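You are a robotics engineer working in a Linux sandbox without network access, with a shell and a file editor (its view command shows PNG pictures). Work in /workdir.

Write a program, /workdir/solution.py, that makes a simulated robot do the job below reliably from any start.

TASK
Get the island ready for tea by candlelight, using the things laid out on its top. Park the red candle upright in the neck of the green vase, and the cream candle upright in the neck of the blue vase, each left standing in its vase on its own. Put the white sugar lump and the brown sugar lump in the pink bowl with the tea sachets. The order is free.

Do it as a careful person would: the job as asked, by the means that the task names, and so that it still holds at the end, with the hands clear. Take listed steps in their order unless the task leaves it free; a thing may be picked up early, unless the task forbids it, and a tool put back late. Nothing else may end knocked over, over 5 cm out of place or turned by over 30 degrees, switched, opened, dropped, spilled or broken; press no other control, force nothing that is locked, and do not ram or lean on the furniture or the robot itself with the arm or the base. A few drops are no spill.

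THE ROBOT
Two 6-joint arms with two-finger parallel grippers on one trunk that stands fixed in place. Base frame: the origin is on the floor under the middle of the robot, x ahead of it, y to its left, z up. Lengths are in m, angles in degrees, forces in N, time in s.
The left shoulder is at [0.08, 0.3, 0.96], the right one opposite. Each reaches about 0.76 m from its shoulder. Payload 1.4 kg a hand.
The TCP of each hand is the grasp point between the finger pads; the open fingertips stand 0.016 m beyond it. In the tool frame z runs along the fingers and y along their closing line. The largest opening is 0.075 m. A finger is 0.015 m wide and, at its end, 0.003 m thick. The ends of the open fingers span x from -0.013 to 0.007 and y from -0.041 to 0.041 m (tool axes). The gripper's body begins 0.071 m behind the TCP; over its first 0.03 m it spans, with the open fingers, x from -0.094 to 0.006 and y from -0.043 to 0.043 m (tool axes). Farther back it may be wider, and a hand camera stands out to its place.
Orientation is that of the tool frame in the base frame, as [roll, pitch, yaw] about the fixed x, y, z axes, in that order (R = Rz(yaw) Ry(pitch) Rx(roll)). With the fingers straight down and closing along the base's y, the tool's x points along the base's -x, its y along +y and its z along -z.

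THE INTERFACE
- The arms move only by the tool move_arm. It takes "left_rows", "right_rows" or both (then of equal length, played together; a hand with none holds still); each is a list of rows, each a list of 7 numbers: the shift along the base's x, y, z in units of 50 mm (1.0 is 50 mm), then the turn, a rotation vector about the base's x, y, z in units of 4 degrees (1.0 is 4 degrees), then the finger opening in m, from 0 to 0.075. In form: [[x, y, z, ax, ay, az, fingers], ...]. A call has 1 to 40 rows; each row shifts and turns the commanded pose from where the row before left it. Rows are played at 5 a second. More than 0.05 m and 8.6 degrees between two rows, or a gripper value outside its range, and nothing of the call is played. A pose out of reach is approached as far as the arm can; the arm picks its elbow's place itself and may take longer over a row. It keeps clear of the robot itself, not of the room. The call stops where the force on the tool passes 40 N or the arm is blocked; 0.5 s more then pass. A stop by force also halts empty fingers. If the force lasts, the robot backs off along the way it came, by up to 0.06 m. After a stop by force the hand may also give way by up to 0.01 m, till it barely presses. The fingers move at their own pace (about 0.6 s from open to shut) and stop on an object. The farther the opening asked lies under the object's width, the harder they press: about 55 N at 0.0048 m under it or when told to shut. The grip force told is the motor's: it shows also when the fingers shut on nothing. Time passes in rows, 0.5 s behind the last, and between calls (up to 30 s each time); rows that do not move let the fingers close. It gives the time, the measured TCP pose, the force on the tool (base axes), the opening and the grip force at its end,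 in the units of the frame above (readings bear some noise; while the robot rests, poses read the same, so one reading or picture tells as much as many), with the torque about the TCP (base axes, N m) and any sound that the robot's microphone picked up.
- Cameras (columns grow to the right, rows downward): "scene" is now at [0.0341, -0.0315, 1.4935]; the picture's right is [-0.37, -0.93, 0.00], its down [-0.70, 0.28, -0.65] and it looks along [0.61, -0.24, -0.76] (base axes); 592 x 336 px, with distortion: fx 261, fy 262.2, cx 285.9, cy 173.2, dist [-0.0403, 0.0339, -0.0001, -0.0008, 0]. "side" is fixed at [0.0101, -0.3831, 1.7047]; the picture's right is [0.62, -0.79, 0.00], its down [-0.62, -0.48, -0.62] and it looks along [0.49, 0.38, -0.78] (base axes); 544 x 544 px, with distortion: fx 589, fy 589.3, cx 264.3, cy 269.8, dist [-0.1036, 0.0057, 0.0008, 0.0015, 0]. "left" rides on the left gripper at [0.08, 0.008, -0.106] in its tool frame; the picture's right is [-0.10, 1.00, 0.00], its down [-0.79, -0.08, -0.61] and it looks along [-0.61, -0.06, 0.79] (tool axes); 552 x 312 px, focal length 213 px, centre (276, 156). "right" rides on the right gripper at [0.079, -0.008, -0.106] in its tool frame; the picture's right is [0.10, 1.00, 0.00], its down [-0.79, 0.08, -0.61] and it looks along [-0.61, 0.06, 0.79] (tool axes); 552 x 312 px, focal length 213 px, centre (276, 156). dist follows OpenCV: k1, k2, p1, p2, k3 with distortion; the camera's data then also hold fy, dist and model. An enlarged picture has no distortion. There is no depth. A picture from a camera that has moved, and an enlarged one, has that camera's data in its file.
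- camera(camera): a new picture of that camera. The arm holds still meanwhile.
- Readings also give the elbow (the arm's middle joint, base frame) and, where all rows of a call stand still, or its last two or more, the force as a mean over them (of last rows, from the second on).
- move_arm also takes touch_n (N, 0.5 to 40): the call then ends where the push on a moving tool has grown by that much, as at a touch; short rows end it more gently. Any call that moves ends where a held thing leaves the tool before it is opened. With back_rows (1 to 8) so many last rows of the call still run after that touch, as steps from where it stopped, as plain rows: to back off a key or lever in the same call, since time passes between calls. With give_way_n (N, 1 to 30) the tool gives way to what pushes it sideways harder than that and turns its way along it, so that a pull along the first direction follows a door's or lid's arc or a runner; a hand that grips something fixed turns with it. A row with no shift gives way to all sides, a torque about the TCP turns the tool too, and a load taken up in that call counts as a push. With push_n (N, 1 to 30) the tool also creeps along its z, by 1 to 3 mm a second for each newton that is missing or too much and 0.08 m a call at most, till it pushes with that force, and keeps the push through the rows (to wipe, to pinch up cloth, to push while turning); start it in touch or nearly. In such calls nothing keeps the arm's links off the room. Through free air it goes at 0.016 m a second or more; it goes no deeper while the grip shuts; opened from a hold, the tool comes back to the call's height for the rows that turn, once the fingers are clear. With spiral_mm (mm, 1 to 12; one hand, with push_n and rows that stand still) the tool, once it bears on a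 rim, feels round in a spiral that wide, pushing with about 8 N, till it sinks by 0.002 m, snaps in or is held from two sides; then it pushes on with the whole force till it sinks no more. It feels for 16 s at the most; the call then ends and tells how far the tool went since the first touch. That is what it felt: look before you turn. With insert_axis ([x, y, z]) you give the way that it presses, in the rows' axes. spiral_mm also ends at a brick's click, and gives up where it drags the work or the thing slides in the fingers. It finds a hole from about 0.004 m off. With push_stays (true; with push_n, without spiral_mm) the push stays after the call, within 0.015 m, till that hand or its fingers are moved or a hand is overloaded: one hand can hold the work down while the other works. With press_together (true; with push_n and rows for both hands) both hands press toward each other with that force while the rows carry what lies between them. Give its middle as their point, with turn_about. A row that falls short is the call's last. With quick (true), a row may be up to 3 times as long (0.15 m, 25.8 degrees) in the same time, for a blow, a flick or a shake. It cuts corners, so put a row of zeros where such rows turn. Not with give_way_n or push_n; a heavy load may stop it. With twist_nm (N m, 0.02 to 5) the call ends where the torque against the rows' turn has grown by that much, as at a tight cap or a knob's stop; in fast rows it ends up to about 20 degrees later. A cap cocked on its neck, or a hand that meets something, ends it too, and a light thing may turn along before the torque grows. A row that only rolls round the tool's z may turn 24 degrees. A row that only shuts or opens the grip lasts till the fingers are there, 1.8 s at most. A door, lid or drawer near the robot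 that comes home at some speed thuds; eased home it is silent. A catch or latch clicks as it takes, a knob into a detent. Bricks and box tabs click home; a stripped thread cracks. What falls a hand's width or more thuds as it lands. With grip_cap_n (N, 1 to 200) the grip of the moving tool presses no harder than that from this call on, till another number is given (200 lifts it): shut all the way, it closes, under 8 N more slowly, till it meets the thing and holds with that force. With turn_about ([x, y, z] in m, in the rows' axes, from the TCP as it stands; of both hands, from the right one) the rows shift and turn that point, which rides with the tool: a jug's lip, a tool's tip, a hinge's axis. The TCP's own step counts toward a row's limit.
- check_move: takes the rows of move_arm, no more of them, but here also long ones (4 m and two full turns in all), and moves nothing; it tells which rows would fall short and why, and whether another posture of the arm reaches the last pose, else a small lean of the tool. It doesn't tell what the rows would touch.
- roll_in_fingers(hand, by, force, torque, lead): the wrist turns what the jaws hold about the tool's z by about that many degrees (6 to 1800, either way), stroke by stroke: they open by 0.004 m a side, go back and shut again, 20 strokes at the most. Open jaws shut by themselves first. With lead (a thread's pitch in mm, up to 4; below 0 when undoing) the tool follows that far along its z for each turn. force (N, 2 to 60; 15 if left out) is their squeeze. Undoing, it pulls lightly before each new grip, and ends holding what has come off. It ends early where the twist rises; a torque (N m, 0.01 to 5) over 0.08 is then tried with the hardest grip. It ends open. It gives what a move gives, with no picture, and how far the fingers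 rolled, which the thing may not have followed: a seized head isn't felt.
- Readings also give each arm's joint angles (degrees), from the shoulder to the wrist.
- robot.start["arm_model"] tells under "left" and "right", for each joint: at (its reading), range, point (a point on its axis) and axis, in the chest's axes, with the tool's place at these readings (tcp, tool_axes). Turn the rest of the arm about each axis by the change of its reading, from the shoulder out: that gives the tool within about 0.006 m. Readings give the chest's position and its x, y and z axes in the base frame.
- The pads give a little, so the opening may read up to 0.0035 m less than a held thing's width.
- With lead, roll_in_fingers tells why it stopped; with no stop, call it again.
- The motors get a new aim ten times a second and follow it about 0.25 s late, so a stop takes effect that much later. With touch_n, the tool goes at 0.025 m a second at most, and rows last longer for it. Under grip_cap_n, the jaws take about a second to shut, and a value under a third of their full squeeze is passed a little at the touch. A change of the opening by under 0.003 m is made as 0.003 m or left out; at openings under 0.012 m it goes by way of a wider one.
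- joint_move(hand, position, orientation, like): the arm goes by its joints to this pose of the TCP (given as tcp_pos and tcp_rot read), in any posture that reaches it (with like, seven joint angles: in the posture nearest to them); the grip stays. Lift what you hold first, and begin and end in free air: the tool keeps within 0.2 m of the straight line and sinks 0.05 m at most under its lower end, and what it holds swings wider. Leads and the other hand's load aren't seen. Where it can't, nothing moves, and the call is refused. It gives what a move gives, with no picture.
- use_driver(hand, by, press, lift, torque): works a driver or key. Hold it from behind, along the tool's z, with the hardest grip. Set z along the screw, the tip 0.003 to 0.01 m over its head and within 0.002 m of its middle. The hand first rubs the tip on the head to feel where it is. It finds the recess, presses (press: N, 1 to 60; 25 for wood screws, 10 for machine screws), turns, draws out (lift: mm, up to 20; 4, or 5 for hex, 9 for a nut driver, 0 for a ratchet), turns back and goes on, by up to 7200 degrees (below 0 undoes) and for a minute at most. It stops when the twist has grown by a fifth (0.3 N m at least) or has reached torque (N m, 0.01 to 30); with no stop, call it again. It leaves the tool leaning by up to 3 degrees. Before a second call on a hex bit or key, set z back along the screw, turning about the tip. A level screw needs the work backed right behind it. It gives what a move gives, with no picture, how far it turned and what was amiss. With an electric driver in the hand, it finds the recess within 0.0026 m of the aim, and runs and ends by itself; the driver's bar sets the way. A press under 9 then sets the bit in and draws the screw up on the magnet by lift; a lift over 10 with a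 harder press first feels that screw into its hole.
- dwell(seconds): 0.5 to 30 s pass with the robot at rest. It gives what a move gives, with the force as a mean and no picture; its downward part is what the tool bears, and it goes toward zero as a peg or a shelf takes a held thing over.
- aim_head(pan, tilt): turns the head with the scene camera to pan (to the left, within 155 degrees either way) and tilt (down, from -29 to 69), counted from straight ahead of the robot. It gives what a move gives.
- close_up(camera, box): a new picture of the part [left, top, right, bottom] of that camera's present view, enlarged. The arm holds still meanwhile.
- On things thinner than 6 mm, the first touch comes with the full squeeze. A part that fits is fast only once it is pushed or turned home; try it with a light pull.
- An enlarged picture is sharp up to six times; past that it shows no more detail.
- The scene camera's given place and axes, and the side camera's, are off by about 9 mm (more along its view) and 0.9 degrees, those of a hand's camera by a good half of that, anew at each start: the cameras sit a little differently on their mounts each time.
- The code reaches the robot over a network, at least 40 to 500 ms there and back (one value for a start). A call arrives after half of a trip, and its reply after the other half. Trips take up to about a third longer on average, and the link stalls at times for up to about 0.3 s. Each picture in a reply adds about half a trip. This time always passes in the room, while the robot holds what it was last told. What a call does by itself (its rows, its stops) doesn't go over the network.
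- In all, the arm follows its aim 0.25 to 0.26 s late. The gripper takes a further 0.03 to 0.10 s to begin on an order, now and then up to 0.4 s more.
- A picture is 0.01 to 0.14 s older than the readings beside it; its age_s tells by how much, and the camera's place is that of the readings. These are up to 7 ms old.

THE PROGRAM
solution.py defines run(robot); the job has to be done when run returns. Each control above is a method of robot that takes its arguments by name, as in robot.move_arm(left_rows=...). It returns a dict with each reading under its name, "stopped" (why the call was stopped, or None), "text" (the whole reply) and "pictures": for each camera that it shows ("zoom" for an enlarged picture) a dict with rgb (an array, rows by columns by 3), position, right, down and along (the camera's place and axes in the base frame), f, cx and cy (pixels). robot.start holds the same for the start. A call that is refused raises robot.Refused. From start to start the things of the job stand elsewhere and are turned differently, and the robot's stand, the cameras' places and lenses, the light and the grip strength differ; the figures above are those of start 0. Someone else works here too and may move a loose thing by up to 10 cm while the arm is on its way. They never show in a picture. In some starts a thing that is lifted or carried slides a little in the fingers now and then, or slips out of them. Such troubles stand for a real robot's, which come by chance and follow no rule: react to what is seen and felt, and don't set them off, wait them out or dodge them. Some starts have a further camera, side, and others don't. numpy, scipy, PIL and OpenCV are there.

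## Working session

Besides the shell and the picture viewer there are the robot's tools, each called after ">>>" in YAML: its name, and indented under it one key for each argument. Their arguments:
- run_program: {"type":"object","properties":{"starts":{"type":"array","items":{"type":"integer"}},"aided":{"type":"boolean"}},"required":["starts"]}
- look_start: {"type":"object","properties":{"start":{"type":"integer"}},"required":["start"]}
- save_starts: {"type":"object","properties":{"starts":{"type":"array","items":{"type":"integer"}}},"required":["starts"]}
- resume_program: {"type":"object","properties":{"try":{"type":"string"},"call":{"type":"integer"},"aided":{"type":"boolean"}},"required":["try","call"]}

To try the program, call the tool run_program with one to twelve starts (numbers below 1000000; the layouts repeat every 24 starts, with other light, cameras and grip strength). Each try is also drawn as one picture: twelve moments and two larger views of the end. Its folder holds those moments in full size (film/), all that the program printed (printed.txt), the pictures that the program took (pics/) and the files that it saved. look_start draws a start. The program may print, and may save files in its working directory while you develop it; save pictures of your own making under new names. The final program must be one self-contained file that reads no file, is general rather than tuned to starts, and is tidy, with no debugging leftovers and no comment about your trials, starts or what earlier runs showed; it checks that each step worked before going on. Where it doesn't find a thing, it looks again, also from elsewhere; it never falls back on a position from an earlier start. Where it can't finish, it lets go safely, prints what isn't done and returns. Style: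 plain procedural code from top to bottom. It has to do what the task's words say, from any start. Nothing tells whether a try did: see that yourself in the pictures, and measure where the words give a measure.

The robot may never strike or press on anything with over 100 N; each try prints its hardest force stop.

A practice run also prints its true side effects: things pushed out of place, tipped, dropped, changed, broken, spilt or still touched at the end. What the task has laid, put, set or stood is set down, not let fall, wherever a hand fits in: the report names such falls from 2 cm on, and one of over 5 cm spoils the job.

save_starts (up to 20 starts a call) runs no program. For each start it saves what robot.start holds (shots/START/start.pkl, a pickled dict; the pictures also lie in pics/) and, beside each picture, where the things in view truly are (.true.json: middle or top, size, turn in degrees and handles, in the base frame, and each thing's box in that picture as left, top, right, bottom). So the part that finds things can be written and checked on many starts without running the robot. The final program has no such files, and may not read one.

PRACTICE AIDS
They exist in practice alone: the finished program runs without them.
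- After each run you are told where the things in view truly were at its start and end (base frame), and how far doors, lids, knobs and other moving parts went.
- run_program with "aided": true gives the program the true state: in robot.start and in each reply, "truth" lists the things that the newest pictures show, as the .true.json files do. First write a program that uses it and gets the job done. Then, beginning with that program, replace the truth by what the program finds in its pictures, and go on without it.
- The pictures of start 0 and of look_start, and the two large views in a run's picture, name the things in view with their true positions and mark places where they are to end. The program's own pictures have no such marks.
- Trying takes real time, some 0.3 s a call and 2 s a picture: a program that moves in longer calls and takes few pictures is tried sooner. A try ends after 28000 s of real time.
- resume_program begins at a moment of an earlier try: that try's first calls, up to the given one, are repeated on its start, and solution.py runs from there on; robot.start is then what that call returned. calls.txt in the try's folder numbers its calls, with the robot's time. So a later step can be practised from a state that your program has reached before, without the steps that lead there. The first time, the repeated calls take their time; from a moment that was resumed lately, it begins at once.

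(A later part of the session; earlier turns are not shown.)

```bash
cd /workdir && ls -la . dev runs && cat main.py
```

```text
.:
total 64
drwxr-xr-x  7 agent agent  4096 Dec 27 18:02 .
drwxr-xr-x 22 root  root   4096 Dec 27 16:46 ..
drwxr-xr-x  2 agent agent  4096 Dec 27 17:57 dev
-rw-r--r--  1 agent agent 28342 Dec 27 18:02 main.py
drwxr-xr-x  2 agent agent  4096 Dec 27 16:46 pics
drwxr-xr-x  7 agent agent  4096 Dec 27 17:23 runs
drwxr-xr-x 42 agent agent  4096 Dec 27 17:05 shots
-rw-r--r--  1 agent agent  3896 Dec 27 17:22 solution.py
drwxr-xr-x  3 agent agent  4096 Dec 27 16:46 start0

dev:
total 48
drwxr-xr-x 2 agent agent 4096 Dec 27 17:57 .
drwxr-xr-x 7 agent agent 4096 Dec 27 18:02 ..
-rw-r--r-- 1 agent agent 1904 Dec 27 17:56 err.py
-rw-r--r-- 1 agent agent 1035 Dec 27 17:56 err2.py
-rw-r--r-- 1 agent agent 1595 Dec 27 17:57 fing.py
-rw-r--r-- 1 agent agent  224 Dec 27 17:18 head003.npy
-rw-r--r-- 1 agent agent 1819 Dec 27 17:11 kin.py
-rw-r--r-- 1 agent agent  642 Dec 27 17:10 mont.py
-rw-r--r-- 1 agent agent 5089 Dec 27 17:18 prof.py
-rw-r--r-- 1 agent agent 5347 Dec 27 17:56 vis.py

runs:
total 28
drwxr-xr-x 7 agent agent 4096 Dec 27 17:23 .
drwxr-xr-x 7 agent agent 4096 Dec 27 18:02 ..
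drwxr-xr-x 4 agent agent 4096 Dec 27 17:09 003_start0
drwxr-xr-x 4 agent agent 4096 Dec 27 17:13 004_start0
drwxr-xr-x 4 agent agent 4096 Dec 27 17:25 005_start24
drwxr-xr-x 4 agent agent 4096 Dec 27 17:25 005_start48
drwxr-xr-x 4 agent agent 4096 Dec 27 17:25 005_start72
"""Stand two candles in their vases and put two sugar lumps in the tea bowl.

The things are found by colour and their known outlines are fitted to the pictures.  The same fits
calibrate the cameras and the arms' joints, so that all motion is planned on true poses.  A thing
that no hand can take straight to its goal is first laid down where one can.
"""
from types import SimpleNamespace

import cv2
import numpy as np
from scipy.spatial.transform import Rotation

DEG = np.pi / 180
UP = np.array([0.0, 0.0, 1.0])
HANDS = ("left", "right")
OTHER = {"left": "right", "right": "left"}
SIDE = {"left": 1, "right": -1}
GOALS = {"white lump": "pink bowl", "brown lump": "pink bowl",
         "red candle": "green vase", "cream candle": "blue vase"}
THINGS = ("blue vase", "green vase", "pink bowl", "red candle", "cream candle", "white lump", "brown lump")


class Setback(Exception):
    """A step did not work out; the robot has to look again and plan anew."""


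# ---------------------------------------------------------------- the arms

UPPER_ARM, FOREARM, ELBOW_BEND, WRIST = 0.264, 0.2522, 13.76 * DEG, 0.0738
KNUCKLE_TO_TCP = np.array([0.0436, 0.0, 0.1666])
LOWEST = np.array([-140, -88, 17, -88, -84, -118]) * DEG
HIGHEST = np.array([140, 118, 175, 88, 84, 118]) * DEG
PARKED = {hand: np.array([70 * SIDE[hand], -15, 75, 75, 0, 0]) * DEG for hand in HANDS}
OPEN = 0.075
LENS = {hand: np.array([0.0794, 0.0078 * SIDE[hand], -0.1068]) for hand in HANDS}


def unit(v):
    return v / np.linalg.norm(v, axis=-1, keepdims=True)


def apply(R, v):
    return (R @ np.asarray(v)[..., None])[..., 0]


def inverse(R):
    return np.swapaxes(R, -1, -2)


def turn(axis, angle):
    """Rotations about the x, y or z axis (0, 1, 2)."""
    angle = np.asarray(angle, float)
    R = np.zeros(angle.shape + (3, 3))
    i, j = (axis + 1) % 3, (axis + 2) % 3
    R[..., axis, axis] = 1
    R[..., i, i] = R[..., j, j] = np.cos(angle)
    R[..., j, i], R[..., i, j] = np.sin(angle), -np.sin(angle)
    return R


def spin(rotvec):
    return Rotation.from_rotvec(np.reshape(rotvec, (-1, 3))).as_matrix().reshape(np.shape(rotvec) + (3,))


def frame(z, x):
    """The rotation whose z axis is z and whose x axis is as near to x as can be."""
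    z, x = np.broadcast_arrays(unit(z), x)
    y = unit(np.cross(z, x))
    return np.stack([np.cross(y, z), y, z], -1)


def heading(angle):
    return turn(2, angle)[..., 0]


LENS_AXES = {hand: frame(np.array([-0.6087, -0.06 * SIDE[hand], 0.7911]), np.array([-0.098 * SIDE[hand], 0.9952, 0]))
             for hand in HANDS}


def shoulder(hand):
    return np.array([0.06, 0.3 * SIDE[hand], 0.96])


def chain(hand, q):
    """Forward kinematics: where the joints and the tool are for joint angles q."""
    plane = turn(2, q[..., 0])
    root = shoulder(hand) + 0.02 * plane[..., 0]
    elbow = root + UPPER_ARM * (plane @ turn(1, q[..., 1]))[..., 2]
    wrist = elbow + FOREARM * (plane @ turn(1, q[..., 1] + q[..., 2] - ELBOW_BEND))[..., 2]
    link = plane @ turn(1, q[..., 1:4].sum(-1))
    knuckle = wrist + WRIST * link[..., 2]
    R = link @ turn(0, q[..., 4]) @ turn(2, q[..., 5])
    return SimpleNamespace(root=root, elbow=elbow, wrist=wrist, knuckle=knuckle, link=link,
                           forearm=plane @ turn(1, q[..., 1] + q[..., 2]), p=knuckle + R @ KNUCKLE_TO_TCP, R=R)


def solve(hand, p, R):
    """Inverse kinematics.  A pose too far away gives a straight elbow, which lies outside LOWEST."""
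    knuckle = p - R @ KNUCKLE_TO_TCP - shoulder(hand)
    swing = np.arctan2(knuckle[..., 1], knuckle[..., 0])
    local = turn(2, -swing) @ R
    pitch = np.arctan2(local[..., 0, 2], local[..., 2, 2])
    out = np.hypot(knuckle[..., 0], knuckle[..., 1]) - 0.02 - WRIST * np.sin(pitch)
    high = knuckle[..., 2] - WRIST * np.cos(pitch)
    bend = np.arccos(np.clip((out ** 2 + high ** 2 - UPPER_ARM ** 2 - FOREARM ** 2) / (2 * UPPER_ARM * FOREARM), -1, 1))
    lift = np.arctan2(out, high) - np.arctan2(FOREARM * np.sin(bend), UPPER_ARM + FOREARM * np.cos(bend))
    wrist = (pitch - lift - bend - ELBOW_BEND + np.pi) % (2 * np.pi) - np.pi
    return np.stack([swing, lift, bend + ELBOW_BEND, wrist, -np.arcsin(np.clip(local[..., 1, 2], -1, 1)),
                     np.arctan2(local[..., 1, 0], local[..., 1, 1])], -1)


def finger_balls():
    """Balls (x, y, z, radius) that fill the finger on the tool's +y side, y counted from its pad."""
    balls = []
    for z, back, thick in [(0.0145, -0.006, 0.003), (0.005, -0.013, 0.004), (-0.006, -0.022, 0.006),
                           (-0.018, -0.031, 0.009), (-0.031, -0.044, 0.013), (-0.044, -0.061, 0.018),
                           (-0.058, -0.094, 0.022)]:
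        front, r = 0.007 - 0.04 * z, thick / 2
        balls += [(x, r, z, r) for x in np.linspace(back + r, front - r, 2 + int((front - back) / 0.028))]
    return np.array(balls)


FINGER = finger_balls()
PALM = np.array([(x, y, -0.079, 0.017) for x in (-0.08, -0.044, -0.008) for y in (-0.032, 0, 0.032)]
                + [(-0.0436, 0, z, 0.032) for z in (-0.105, -0.14)] + [(-0.08, 0, -0.1, 0.018)]
                + [(x, 0, -0.117, 0.01) for x in (0.0, 0.02, 0.04, 0.06)])


def arm_balls(hand, q, width):
    """Balls that cover the hand and the forearm, fingers first: centres (..., n, 3) and radii (n)."""
    arm = chain(hand, q)
    finger = FINGER + [0, width / 2, 0, 0]
    tool = np.vstack([finger, finger * [1, -1, 1, 1], PALM, [0.088, 0.009 * SIDE[hand], -0.117, 0.02]])
    link = np.array([(0, 0, 0, 0.04), (-0.06, 0, 0, 0.038), (-0.045, 0, -0.045, 0.036), (0, 0, -WRIST, 0.044)])
    forearm = np.array([(0, 0, -back, 0.04) for back in (0.05, 0.1, 0.15, 0.2)] + [(0.04, 0, -0.245, 0.065)])
    parts = [(arm.p, arm.R, tool), (arm.knuckle, arm.link, link), (arm.wrist, arm.forearm, forearm)]
    return (np.concatenate([p[..., None, :] + balls[:, :3] @ inverse(R) for p, R, balls in parts], -2),
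            np.concatenate([balls[:, 3] for _, _, balls in parts]))


# ---------------------------------------------------------------- the things

TABLE = 0.91
VASE_PROFILE = np.array([(0, 0.03), (0.0485, 0.045), (0.113, 0.0227), (0.161, 0.0296)])
VASE_FLOOR, VASE_RIM = 0.004, 0.161
BOWL_RADIUS, BOWL_RIM, SACHET_TOP, TRAY_TOP = 0.084, 0.0725, 0.054, 0.016
CANDLE_FOOT, CANDLE_TAPER, CANDLE_TIP = -0.1065, 0.077, 0.108
THICKNESS = {"candle": 0.02, "lump": 0.016}
RESTING = {"vase": 0.0, "bowl": 0.0, "candle": 0.01, "lump": 0.007}


def lathe(profile):
    """Points on a body of revolution about z, from its (height, radius) pairs."""
    ring = heading(np.linspace(0, 2 * np.pi, 48, endpoint=False))
    return np.concatenate([radius * ring + height * UP for height, radius in profile])


# Each shape is a list of convex pieces.  A candle's x axis runs from its foot to its wick.
SHAPES = {"vase": [lathe(VASE_PROFILE[:3]), lathe(VASE_PROFILE[2:])],
          "bowl": [lathe([(0.039, 0.067), (BOWL_RIM, BOWL_RADIUS)])],
          "candle": [lathe([(CANDLE_FOOT, 0.01), (CANDLE_TAPER, 0.01), (CANDLE_TIP, 0.005)])[:, [2, 0, 1]]],
          "lump": [np.array([(x, y, z) for x in (-0.0076, 0.0076) for y in (-0.0076, 0.0076) for z in (-0.0068, 0.0068)])]}
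LOAD_BALLS = {"candle": np.array([(x, 0, 0, 0.011) for x in np.linspace(-0.1, 0.105, 11)]),
              "lump": np.array([(0, 0, 0, 0.01)])}
FINGERTIP = np.array([(x, y, z) for z, back, front, thick in [(0.016, -0.005, 0.006, 0.0024), (-0.012, -0.026, 0.007, 0.0066)]
                      for x in (back, front) for y in (0, thick)])


def kind(name):
    return name.split()[1]


def shape_of(w, name):
    if kind(name) == "fingers":
        tip = FINGERTIP + [0, w.width[name.split()[0]] / 2, 0]
        return [tip, tip * [1, -1, 1]]
    return SHAPES[kind(name)]


def segment_gap(P, a, b):
    along = np.clip((P - a) @ (b - a) / ((b - a) @ (b - a)), 0, 1)
    return np.linalg.norm(P - a - along[..., None] * (b - a), axis=-1)


def column_gap(beside, above):
    return np.hypot(np.maximum(beside, 0), np.maximum(above, 0)) + np.minimum(np.maximum(beside, above), 0)


def gap_to(w, name, P):
    """Distance from points P to the surface of a thing; the bowl counts with its sachets and its tray."""
    p, R = thing_pose(w, name)
    if kind(name) == "lump":
        return np.linalg.norm(P - p, axis=-1) - 0.011
    if kind(name) == "candle":
        return segment_gap(P, p - 0.099 * R[:, 0], p + 0.105 * R[:, 0]) - 0.01
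    r, h = np.hypot(P[..., 0] - p[0], P[..., 1] - p[1]), P[..., 2] - p[2]
    if kind(name) == "vase":
        return column_gap(r - np.interp(h, *VASE_PROFILE.T), h - VASE_RIM)
    wall = segment_gap(np.stack([r, h], -1), np.array([0.066, 0.04]), np.array([BOWL_RADIUS - 0.002, BOWL_RIM - 0.002]))
    return np.minimum(wall - 0.002, np.minimum(column_gap(r - 0.06, h - SACHET_TOP), column_gap(r - 0.125, h - TRAY_TOP)))


# ---------------------------------------------------------------- what the robot believes
# One Gaussian holds it all, six numbers a slot: the errors of the cameras' mounts, the joints' fixed
# offsets and their play, and the pose of each thing (in the tool's frame while it is held).

SLOT = {name: slice(6 * k, 6 * k + 6) for k, name in enumerate(
    ["scene mount"] + [f"{hand} {part}" for hand in HANDS for part in ("mount", "offset", "play")] + list(THINGS))}
PLAY = 0.35 * DEG


def new_world(robot):
    size = 6 * len(SLOT)
    w = SimpleNamespace(robot=robot, x=np.zeros(size), cov=np.zeros((size, size)), turned={}, holder={}, read={},
                        width={}, wood={}, head=None, room=None, placed=set(), random=np.random.default_rng(0))
    reset_slot(w, "scene mount", 0, [0.008, 0.008, 0.016] + [0.8 * DEG] * 3)
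    for hand in HANDS:
        reset_slot(w, hand + " mount", 0, [0.004, 0.004, 0.01] + [0.5 * DEG] * 3)
        reset_slot(w, hand + " offset", 0, np.array([1.5, 1.2, 1.5, 2.5, 2.5, 2.5]) * DEG)
        reset_slot(w, hand + " play", 0, [PLAY] * 6)
    take_readings(w, robot.start)
    return w


def reset_slot(w, name, mean, spread):
    slot = SLOT[name]
    w.x[slot] = mean
    w.cov[slot, :] = w.cov[:, slot] = 0
    w.cov[slot, slot] = np.diag(np.square(spread))


def loosen(w, name, spread):
    w.cov[SLOT[name], SLOT[name]] += np.diag(np.square(spread))


def believe(w, name, p, R, spread, holder=None):
    reset_slot(w, name, np.r_[p, 0, 0, 0], spread)
    w.turned[name], w.holder[name] = R, holder


def believe_on_table(w, name, xy, yaw, spread, yaw_spread):
    turnable = kind(name) in THICKNESS
    believe(w, name, [xy[0], xy[1], TABLE + RESTING[kind(name)]], turn(2, yaw),
            [spread, spread, 0.0003, 0, 0, yaw_spread * turnable])


def forget(w, name):
    w.turned.pop(name, None)
    w.holder.pop(name, None)
    w.placed.discard(name)


def set_joint_reading(w, hand, q):
    """Take a new joint reading; the farther the arm has moved, the less is known of its play and its load."""
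    moved = np.linalg.norm(q - w.read.get(hand, q))
< truncated lines 311-384 >
... 8)
    return np.stack([logs[..., 0] - logs[..., 1], logs[..., 2] - logs[..., 1], logs.mean(-1)], -1)


def ramp(value, zero, one):
    return np.clip((value - zero) / (one - zero), 0, 1)


def likeness(tones, colour):
    """How much pixels look like a colour, from 0 to 1; their tones are counted from those of the table top."""
    a, b, light = tones[..., 0], tones[..., 1], tones[..., 2]
    if colour == "red":
        return ramp(a, 0.2, 0.45) * ramp(a + b, 0.1, 0.3)
    if colour == "blue":
        return ramp(a, -0.15, -0.3) * ramp(b - a, 0.45, 0.6) * ramp(b, 0.15, 0.26)
    if colour == "green":
        return ramp(a, -0.19, -0.27) * ramp(b + 0.5 * a, 0.06, -0.02)
    if colour == "pink":
        glaze = ramp(a + 2 * b, 0.06, 0.14) * ramp(b, 0, 0.06) * ramp(light, -0.7, -0.4) * ramp(a, -0.21, -0.15)
        return np.maximum(glaze, ramp(a, 0.45, 0.6))
    if colour == "brown":
        return ramp(b + 0.3 * a, -0.09, -0.19) * ramp(a, -0.05, 0.05)
    if colour == "wood":
        return ramp(abs(a + b), 0.12, 0.07) * ramp(abs(a), 0.17, 0.11) * ramp(light, -1.1, -0.8)
    if colour == "black":
        return ramp(light, -0.55, -0.95) * ramp(a, 0.2, 0.05)
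    return ramp(a, -0.04, -0.1) * ramp(a, -0.33, -0.26) * ramp(b, 0.26, 0.18) * ramp(light, -0.15, 0.25)


def colour_of(name):
    return "black" if kind(name) == "fingers" else name.split()[0]


def view_of(camera, picture):
    return SimpleNamespace(camera=camera, at=np.array(picture["position"]), f=picture["f"],
                           axes=frame(np.array(picture["along"]), np.array(picture["right"])),
                           centre=np.array([picture["cx"], picture["cy"]]), size=np.array(picture["rgb"].shape[1::-1]))


def project(w, view, P, x=None):
    at, axes = camera_pose(w, view, x)
    local = (P - at[..., None, :]) @ axes
    return view.centre + view.f * local[..., :2] / np.maximum(local[..., 2:], 0.01)


def unproject(w, view, pixels, height):
    """Where the rays through some pixels meet a level plane; far away for rays that point upward."""
    at, axes = camera_pose(w, view)
    rays = np.concatenate([(pixels - view.centre) / view.f, np.ones(pixels.shape[:-1] + (1,))], -1) @ axes.T
    return at + rays * (height - at[2]) / np.minimum(rays[..., 2:], -1e-3)


def in_view(view, pixels, border=4):
    return ((pixels > border) & (pixels < view.size - 1 - border)).all(-1)


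def sample(image, pixels):
    flat = pixels.reshape(len(pixels), -1, 2).astype(np.float32)
    values = cv2.remap(image, flat[..., 0], flat[..., 1], cv2.INTER_LINEAR, borderMode=cv2.BORDER_REPLICATE)
    return values.reshape(pixels.shape[:-1] + image.shape[2:])


def wide_view(w, camera):
    return w.head if camera == "scene" else view_of(camera, w.robot.start["pictures"][camera])


def take_picture(w, camera, points=None, margin=8):
    """A picture of all that the camera sees, or enlarged to the given points and a margin in pixels."""
    wide = wide_view(w, camera)
    low, high = np.zeros(2), wide.size
    if points is not None:
        pixels = np.clip(project(w, wide, points), 0, wide.size)
        half = wide.size * np.clip(((np.ptp(pixels, axis=0) / 2 + margin) / wide.size).max(), 1 / 12, 1 / 2)
        middle = np.clip((pixels.min(0) + pixels.max(0)) / 2, half, wide.size - half)
        low, high = middle - half, middle + half
    box = [int(round(v)) for v in (*low, *high)]
    picture = w.robot.close_up(camera=camera, box=box)["pictures"]["zoom"]
    view = view_of(camera, picture)
    if camera != "scene":
        R = view.axes @ LENS_AXES[camera].T
        set_joint_reading(w, camera, solve(camera, view.at - R @ LENS[camera], R))
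    tones = tones_of(picture["rgb"])
    view.tones = (tones - wood_tones(w, view, tones)).astype(np.float32)
    return view


def wood_tones(w, view, tones):
    """The table top's tones in this camera, which stand in for a white balance."""
    pixels = np.stack(np.meshgrid(np.arange(0, view.size[0], 4), np.arange(0, view.size[1], 4)), -1).reshape(-1, 2)
    spots, found = unproject(w, view, pixels, TABLE), tones[pixels[:, 1], pixels[:, 0]]
    last = w.wood.get(view.camera, USUAL_WOOD)
    change = found - last
    woody = (abs(change[:, :2]) < 0.11).all(1) & (abs(change[:, 2]) < 0.7) & (abs(change[:, 0] + change[:, 1]) < 0.12)
    woody &= room_at(w, spots) > 0.02 if w.room is not None else (np.hypot(spots[:, 0] - 0.65, 0.6 * spots[:, 1]) < 0.3)
    if woody.mean() > 0.04:
        w.wood[view.camera] = np.median(found[woody], 0)
    return w.wood.get(view.camera, USUAL_WOOD)


def aim_head(w, pan, tilt):
    take_readings(w, w.robot.aim_head(pan=float(pan), tilt=float(tilt)))
    w.head = view_of("scene", w.robot.camera(camera="scene")["pictures"]["scene"])


MAP_ORIGIN, MAP_STEP, MAP_CELLS = np.array([0.1, -1.0]), 0.005, (200, 400)


def map_table(w):
    """Map how far each spot of bare table top lies from the edge, the hob, the tray and all else."""
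    view = take_picture(w, "scene")
    cells = np.stack(np.meshgrid(*map(np.arange, MAP_CELLS), indexing="ij"), -1)
    spots = np.concatenate([MAP_ORIGIN + MAP_STEP * cells, np.full(MAP_CELLS + (1,), TABLE)], -1)
    pixels = project(w, view, spots)
    bare = likeness(sample(view.tones, pixels), "wood") * in_view(view, pixels)
    for name in GOALS:
        if name in w.turned:
            bare[gap_to(w, name, spots + 0.005 * UP) < 0.022] = 1
    bare = (cv2.GaussianBlur(bare.astype(np.float32), (0, 0), 2) > 0.5).astype(np.uint8)
    w.room = cv2.distanceTransform(np.pad(bare, 1), cv2.DIST_L2, 5)[1:-1, 1:-1] * MAP_STEP


def room_at(w, P):
    cell = np.clip(np.round((P[..., :2] - MAP_ORIGIN) / MAP_STEP), 0, np.array(MAP_CELLS) - 1).astype(int)
    return w.room[cell[..., 0], cell[..., 1]]


# ---------------------------------------------------------------- fitting outlines to pictures

def outline(w, view, name, x):
    """Points along a thing's outline: where they are on the thing, in the picture, and the outward normals."""
    p, R = thing_pose(w, name, x)
    pieces = shape_of(w, name)
    flats = [project(w, view, p + piece @ R.T, x).astype(np.float32) for piece in pieces]
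    hulls = [cv2.convexHull(flat, returnPoints=False)[:, 0] for flat in flats]
    depths = [(p + piece @ R.T - camera_pose(w, view, x)[0]) @ camera_pose(w, view, x)[1][:, 2] for piece in pieces]
    parts = []
    for k, (piece, flat, first, depth) in enumerate(zip(pieces, flats, hulls, depths)):
        second = np.roll(first, -1)
        lengths = np.linalg.norm(flat[second] - flat[first], axis=1) + 1e-6
        passed = np.r_[0, np.cumsum(lengths)]
        steps = np.linspace(0, passed[-1], int(np.clip(passed[-1] / 3, 40, 200)), endpoint=False)
        edge = np.searchsorted(passed, steps, "right") - 1
        i, j, share = first[edge], second[edge], (steps - passed[edge]) / lengths[edge]
        pixels = flat[i] + (flat[j] - flat[i]) * share[:, None]
        normals = (flat[j] - flat[i])[:, ::-1] * [1, -1] / lengths[edge, None]
        normals *= np.sign(((pixels - flat[first].mean(0)) * normals).sum(1))[:, None]
        keep = np.minimum(depth[i], depth[j]) > 0.02
        for m in range(len(pieces)):
            if m != k:
                keep &= [cv2.pointPolygonTest(flats[m][hulls[m]], (float(u), float(v)), True) < -1 for u, v in pixels]
        share = share * depth[i] / np.maximum(share * depth[i] + (1 - share) * depth[j], 1e-6)
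        parts.append([a[keep] for a in (piece[i] + (piece[j] - piece[i]) * share[:, None], pixels, normals)])
    return [np.concatenate(a) for a in zip(*parts)]


def hidden(w, eye, P, things, arms):
    """Which of the points P are hidden from an eye by the named things or by the arms, given as {hand: joints}."""
    distance = np.linalg.norm(eye - P, axis=-1, keepdims=True)
    toward = (eye - P) / distance
    ray = P[..., None, :] + toward[..., None, :] * np.minimum(np.arange(0.008, 0.45, 0.011), distance)[..., None]
    covered = np.zeros(toward.shape[:-1], bool)
    for name in things:
        covered |= (gap_to(w, name, ray) < 0.001).any(-1)
    for hand, q in arms.items():
        centres, radii = arm_balls(hand, q, w.width[hand])
        arm = chain(hand, q)
        centres, radii = np.vstack([centres, np.linspace(arm.root, arm.elbow, 5)]), np.r_[radii, [0.055] * 5]
        offset = centres - P[..., None, :]
        along = np.clip((offset * toward[..., None, :]).sum(-1), 0, distance)
        covered |= (np.linalg.norm(offset - along[..., None] * toward[..., None, :], axis=-1) < 1.1 * radii + 0.003).any(-1)
    return covered


def visible_outline(w, view, name, x):
    """The part of the outline that nothing known is in front of, and its share of the whole."""
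    local, pixels, normals = outline(w, view, name, x)
    keep = in_view(view, pixels)
    if kind(name) == "fingers":
        keep &= local[:, 2] > -0.011
    elif keep.any():
        p, R = thing_pose(w, name, x)
        others = [other for other in w.turned if other != name and (kind(name), kind(other)) != ("bowl", "lump")]
        arms = {hand: joints(w, hand, x) for hand in HANDS if hand != view.camera}
        keep[keep] = ~hidden(w, camera_pose(w, view, x)[0], p + local[keep] @ R.T, others, arms)
    return local[keep], pixels[keep], normals[keep], keep.mean() if len(keep) else 0.0


def contrast(view, like, pixels, normals, gap):
    """How much more the inside of an outline looks like the thing than the outside does."""
    return ((sample(like, pixels - gap * normals) - sample(like, pixels + gap * normals)) * in_view(view, pixels)).mean(-1)


def best_shift(view, name, pixels, normals, reach):
    like = likeness(view.tones, colour_of(name))
    like = like.astype(np.float32)
    best, step = np.zeros(2), max(1.0, reach / 16)
    for span, step in ((reach, step), (step, step / 3)):
        axis = np.arange(-span, span + step / 2, step)
        shifts = best + np.stack(np.meshgrid(axis, axis), -1).reshape(-1, 2)
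        scores = contrast(view, like, shifts[:, None] + pixels, normals, max(2.5, step))
        best = shifts[np.argmax(scores - 0.03 * (np.linalg.norm(shifts, axis=1) / reach) ** 2)]
    return best, scores.max()


def find_edges(view, name, pixels, normals, reach):
    """Seek the thing's edge along each normal: the offsets, which were found, and which lie against black."""
    offsets = np.arange(-reach - 4, reach + 4.1, 0.5)
    track = pixels[:, None] + offsets[:, None] * normals[:, None]
    tones = sample(view.tones, track)
    total = np.cumsum(likeness(tones, colour_of(name)), 1)
    drop = np.clip((2 * total[:, 8:-8] - total[:, :-16] - total[:, 16:]) / 8, 0, 1)
    slope = np.linalg.norm((tones[:, 9:-7] - tones[:, 7:-9]) * [1, 1, 0.35], axis=-1)
    black = (likeness(tones[:, 16:], "black") > 0.6) & (kind(name) != "fingers")
    strength = drop ** 2 * slope * in_view(view, track[:, 8:-8]) * ~black
    rows, peak = np.arange(len(pixels)), strength.argmax(1)
    near = np.clip(peak[:, None] + np.arange(-2, 3), 0, strength.shape[1] - 1)
    weights = strength[rows[:, None], near] ** 2 + 1e-12
    found = (drop[rows, peak] > 0.25) & (strength[rows, peak] > 0.0015)
    return (offsets[8:-8][near] * weights).sum(1) / weights.sum(1), found, black[:, black.shape[1] // 2]


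def pixel_slopes(w, view, name, local, x):
    """Pixels of points on a thing, and their derivatives by the state."""
    states = x + 1e-5 * np.vstack([np.zeros(len(x)), np.eye(len(x))])
    p, R = thing_pose(w, name, states)
    pixels = project(w, view, p[:, None] + local @ inverse(R), states)
    return pixels[0], np.moveaxis(pixels[1:] - pixels[0], 0, -1) / 1e-5


def pixels_per_mm(w, view, name):
    return 0.001 * view.f / np.linalg.norm(place_of(w, name) - camera_pose(w, view)[0])


def fuse(w, x, marks):
    """One step of an iterated Kalman update from marks: (derivatives, misfits, their covariance)."""
    information, pull = np.zeros_like(w.cov), np.zeros_like(x)
    for slopes, misfit, noise in marks:
        weighted = np.linalg.solve(noise, slopes).T
        information += weighted @ slopes
        pull += weighted @ (misfit + slopes @ (x - w.x))
    cov = np.linalg.solve(np.eye(len(x)) + w.cov @ information, w.cov)
    return w.x + cov @ pull, (cov + cov.T) / 2


def match(w, view, names):
    """Fit the named things to a picture.  Gives the new state, its covariance and, for each thing
    that should be in sight, the share of its outline that was found."""
    x, cov, marks, quality, reach = w.x, w.cov, [], {}, 4.0
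    for name in names:
        local, pixels, normals, share = visible_outline(w, view, name, x)
        if len(local) < 12 or share < 0.15:
            continue
        quality[name] = 0.0
        slopes = pixel_slopes(w, view, name, local, x)[1].mean(0)
        doubt = np.sqrt(np.linalg.eigvalsh(slopes @ cov @ slopes.T).max())
        shift, score = best_shift(view, name, pixels, normals, min(3 * doubt + 3, 120))
        if score > 0.15:
            marks.append((slopes, shift - slopes @ (x - w.x) * 0 + slopes @ (x - w.x), np.eye(2) * (1.5 + 0.1 * doubt) ** 2))
            x, cov = fuse(w, w.x, marks)
    for name in quality:
        slopes = pixel_slopes(w, view, name, visible_outline(w, view, name, w.x)[0][::4], x)[1]
        reach = max(reach, 2 * np.sqrt(np.einsum("nij,jk,nik->n", slopes, cov, slopes).max(initial=0)))
    reach = min(reach, 20.0)
    for reach in np.round(2 * np.geomspace(reach, 3.0, 5)) / 2:
        marks = []
        for name in quality:
            local, pixels, normals, _ = visible_outline(w, view, name, x)
            if len(local) < 6:
                quality[name] = 0.0
                continue
            offsets, found, black = find_edges(view, name, pixels, normals, reach)
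            scale = pixels_per_mm(w, view, name)
            close = found & (abs(offsets) < 1.3 + 0.5 * scale)
            quality[name] = close.sum() / max((close | ~black).sum(), 12)
            if found.sum() >= 6:
                normals, offsets = normals[found], offsets[found]
                slopes = np.einsum("ni,nij->nj", normals, pixel_slopes(w, view, name, local[found], x)[1])
                error = np.hypot(0.5, 0.25 * scale)
                robust = (2 * error) ** 2 * (1 + (offsets / max(1.5 * error, reach / 2.5)) ** 2) ** 2
                marks.append((slopes, offsets, np.diag(robust) + error ** 2 * (1 + 0.5 * normals @ normals.T)))
        x, cov = fuse(w, x, marks)
    return x, cov, quality


def observe(w, view, names, least=0.45):
    """Learn from the things that a picture shows as expected.  Gives those, and the ones that are missing."""
    names, missing = [name for name in names if name in w.turned or kind(name) == "fingers"], []
    while True:
        x, cov, quality = match(w, view, names)
        worst = min(quality, key=quality.get, default=None)
        if worst is None or quality[worst] >= least:
            w.x, w.cov = x, cov
            return list(quality), missing
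        names.remove(worst)
        missing.append(worst)
```

```bash
cd /workdir && sed -n 222,305p main.py
```

```text
    return w


def reset_slot(w, name, mean, spread):
    slot = SLOT[name]
    w.x[slot] = mean
    w.cov[slot, :] = w.cov[:, slot] = 0
    w.cov[slot, slot] = np.diag(np.square(spread))


def loosen(w, name, spread):
    w.cov[SLOT[name], SLOT[name]] += np.diag(np.square(spread))


def believe(w, name, p, R, spread, holder=None):
    reset_slot(w, name, np.r_[p, 0, 0, 0], spread)
    w.turned[name], w.holder[name] = R, holder


def believe_on_table(w, name, xy, yaw, spread, yaw_spread):
    turnable = kind(name) in THICKNESS
    believe(w, name, [xy[0], xy[1], TABLE + RESTING[kind(name)]], turn(2, yaw),
            [spread, spread, 0.0003, 0, 0, yaw_spread * turnable])


def forget(w, name):
    w.turned.pop(name, None)
    w.holder.pop(name, None)
    w.placed.discard(name)


def set_joint_reading(w, hand, q):
    """Take a new joint reading; the farther the arm has moved, the less is known of its play and its load."""
    moved = np.linalg.norm(q - w.read.get(hand, q))
    slot, keep = SLOT[hand + " play"], np.exp(-moved / 0.6)
    w.x[slot] *= keep
    w.cov[slot, :] *= keep
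    w.cov[:, slot] *= keep
    loosen(w, hand + " play", [PLAY * np.sqrt(1 - keep ** 2)] * 6)
    if load_of(w, hand):
        loosen(w, load_of(w, hand), np.sqrt(1 - keep) * np.array([0.002, 0.0002, 0.002, 0.4 * DEG, 2.5 * DEG, 0.4 * DEG]))
    w.read[hand] = q


def take_readings(w, reply):
    for hand in HANDS:
        R = Rotation.from_euler("xyz", reply[hand + "_tcp_rot"], degrees=True).as_matrix()
        set_joint_reading(w, hand, solve(hand, np.array(reply[hand + "_tcp_pos"]), R))
        w.width[hand] = reply[hand + "_gripper_width"]


def load_of(w, hand):
    return next((name for name, holder in w.holder.items() if holder == hand), None)


def joint_error(w, hand, x=None):
    x = w.x if x is None else x
    return x[..., SLOT[hand + " offset"]] + x[..., SLOT[hand + " play"]]


def joints(w, hand, x=None):
    return w.read[hand] + joint_error(w, hand, x)


def own_pose(w, name, x=None):
    """A thing's pose in the frame that carries it: the base's, or the tool's while it is held."""
    slot = (w.x if x is None else x)[..., SLOT[name]]
    return slot[..., :3].copy(), spin(slot[..., 3:]) @ w.turned[name]


def thing_pose(w, name, x=None):
    hand = name.split()[0] if kind(name) == "fingers" else w.holder[name]
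    if hand is None:
        return own_pose(w, name, x)
    arm = chain(hand, joints(w, hand, x))
    if kind(name) == "fingers":
        return arm.p, arm.R
    p, R = own_pose(w, name, x)
    return arm.p + apply(arm.R, p), arm.R @ R


def place_of(w, name):
    return thing_pose(w, name)[0]
```

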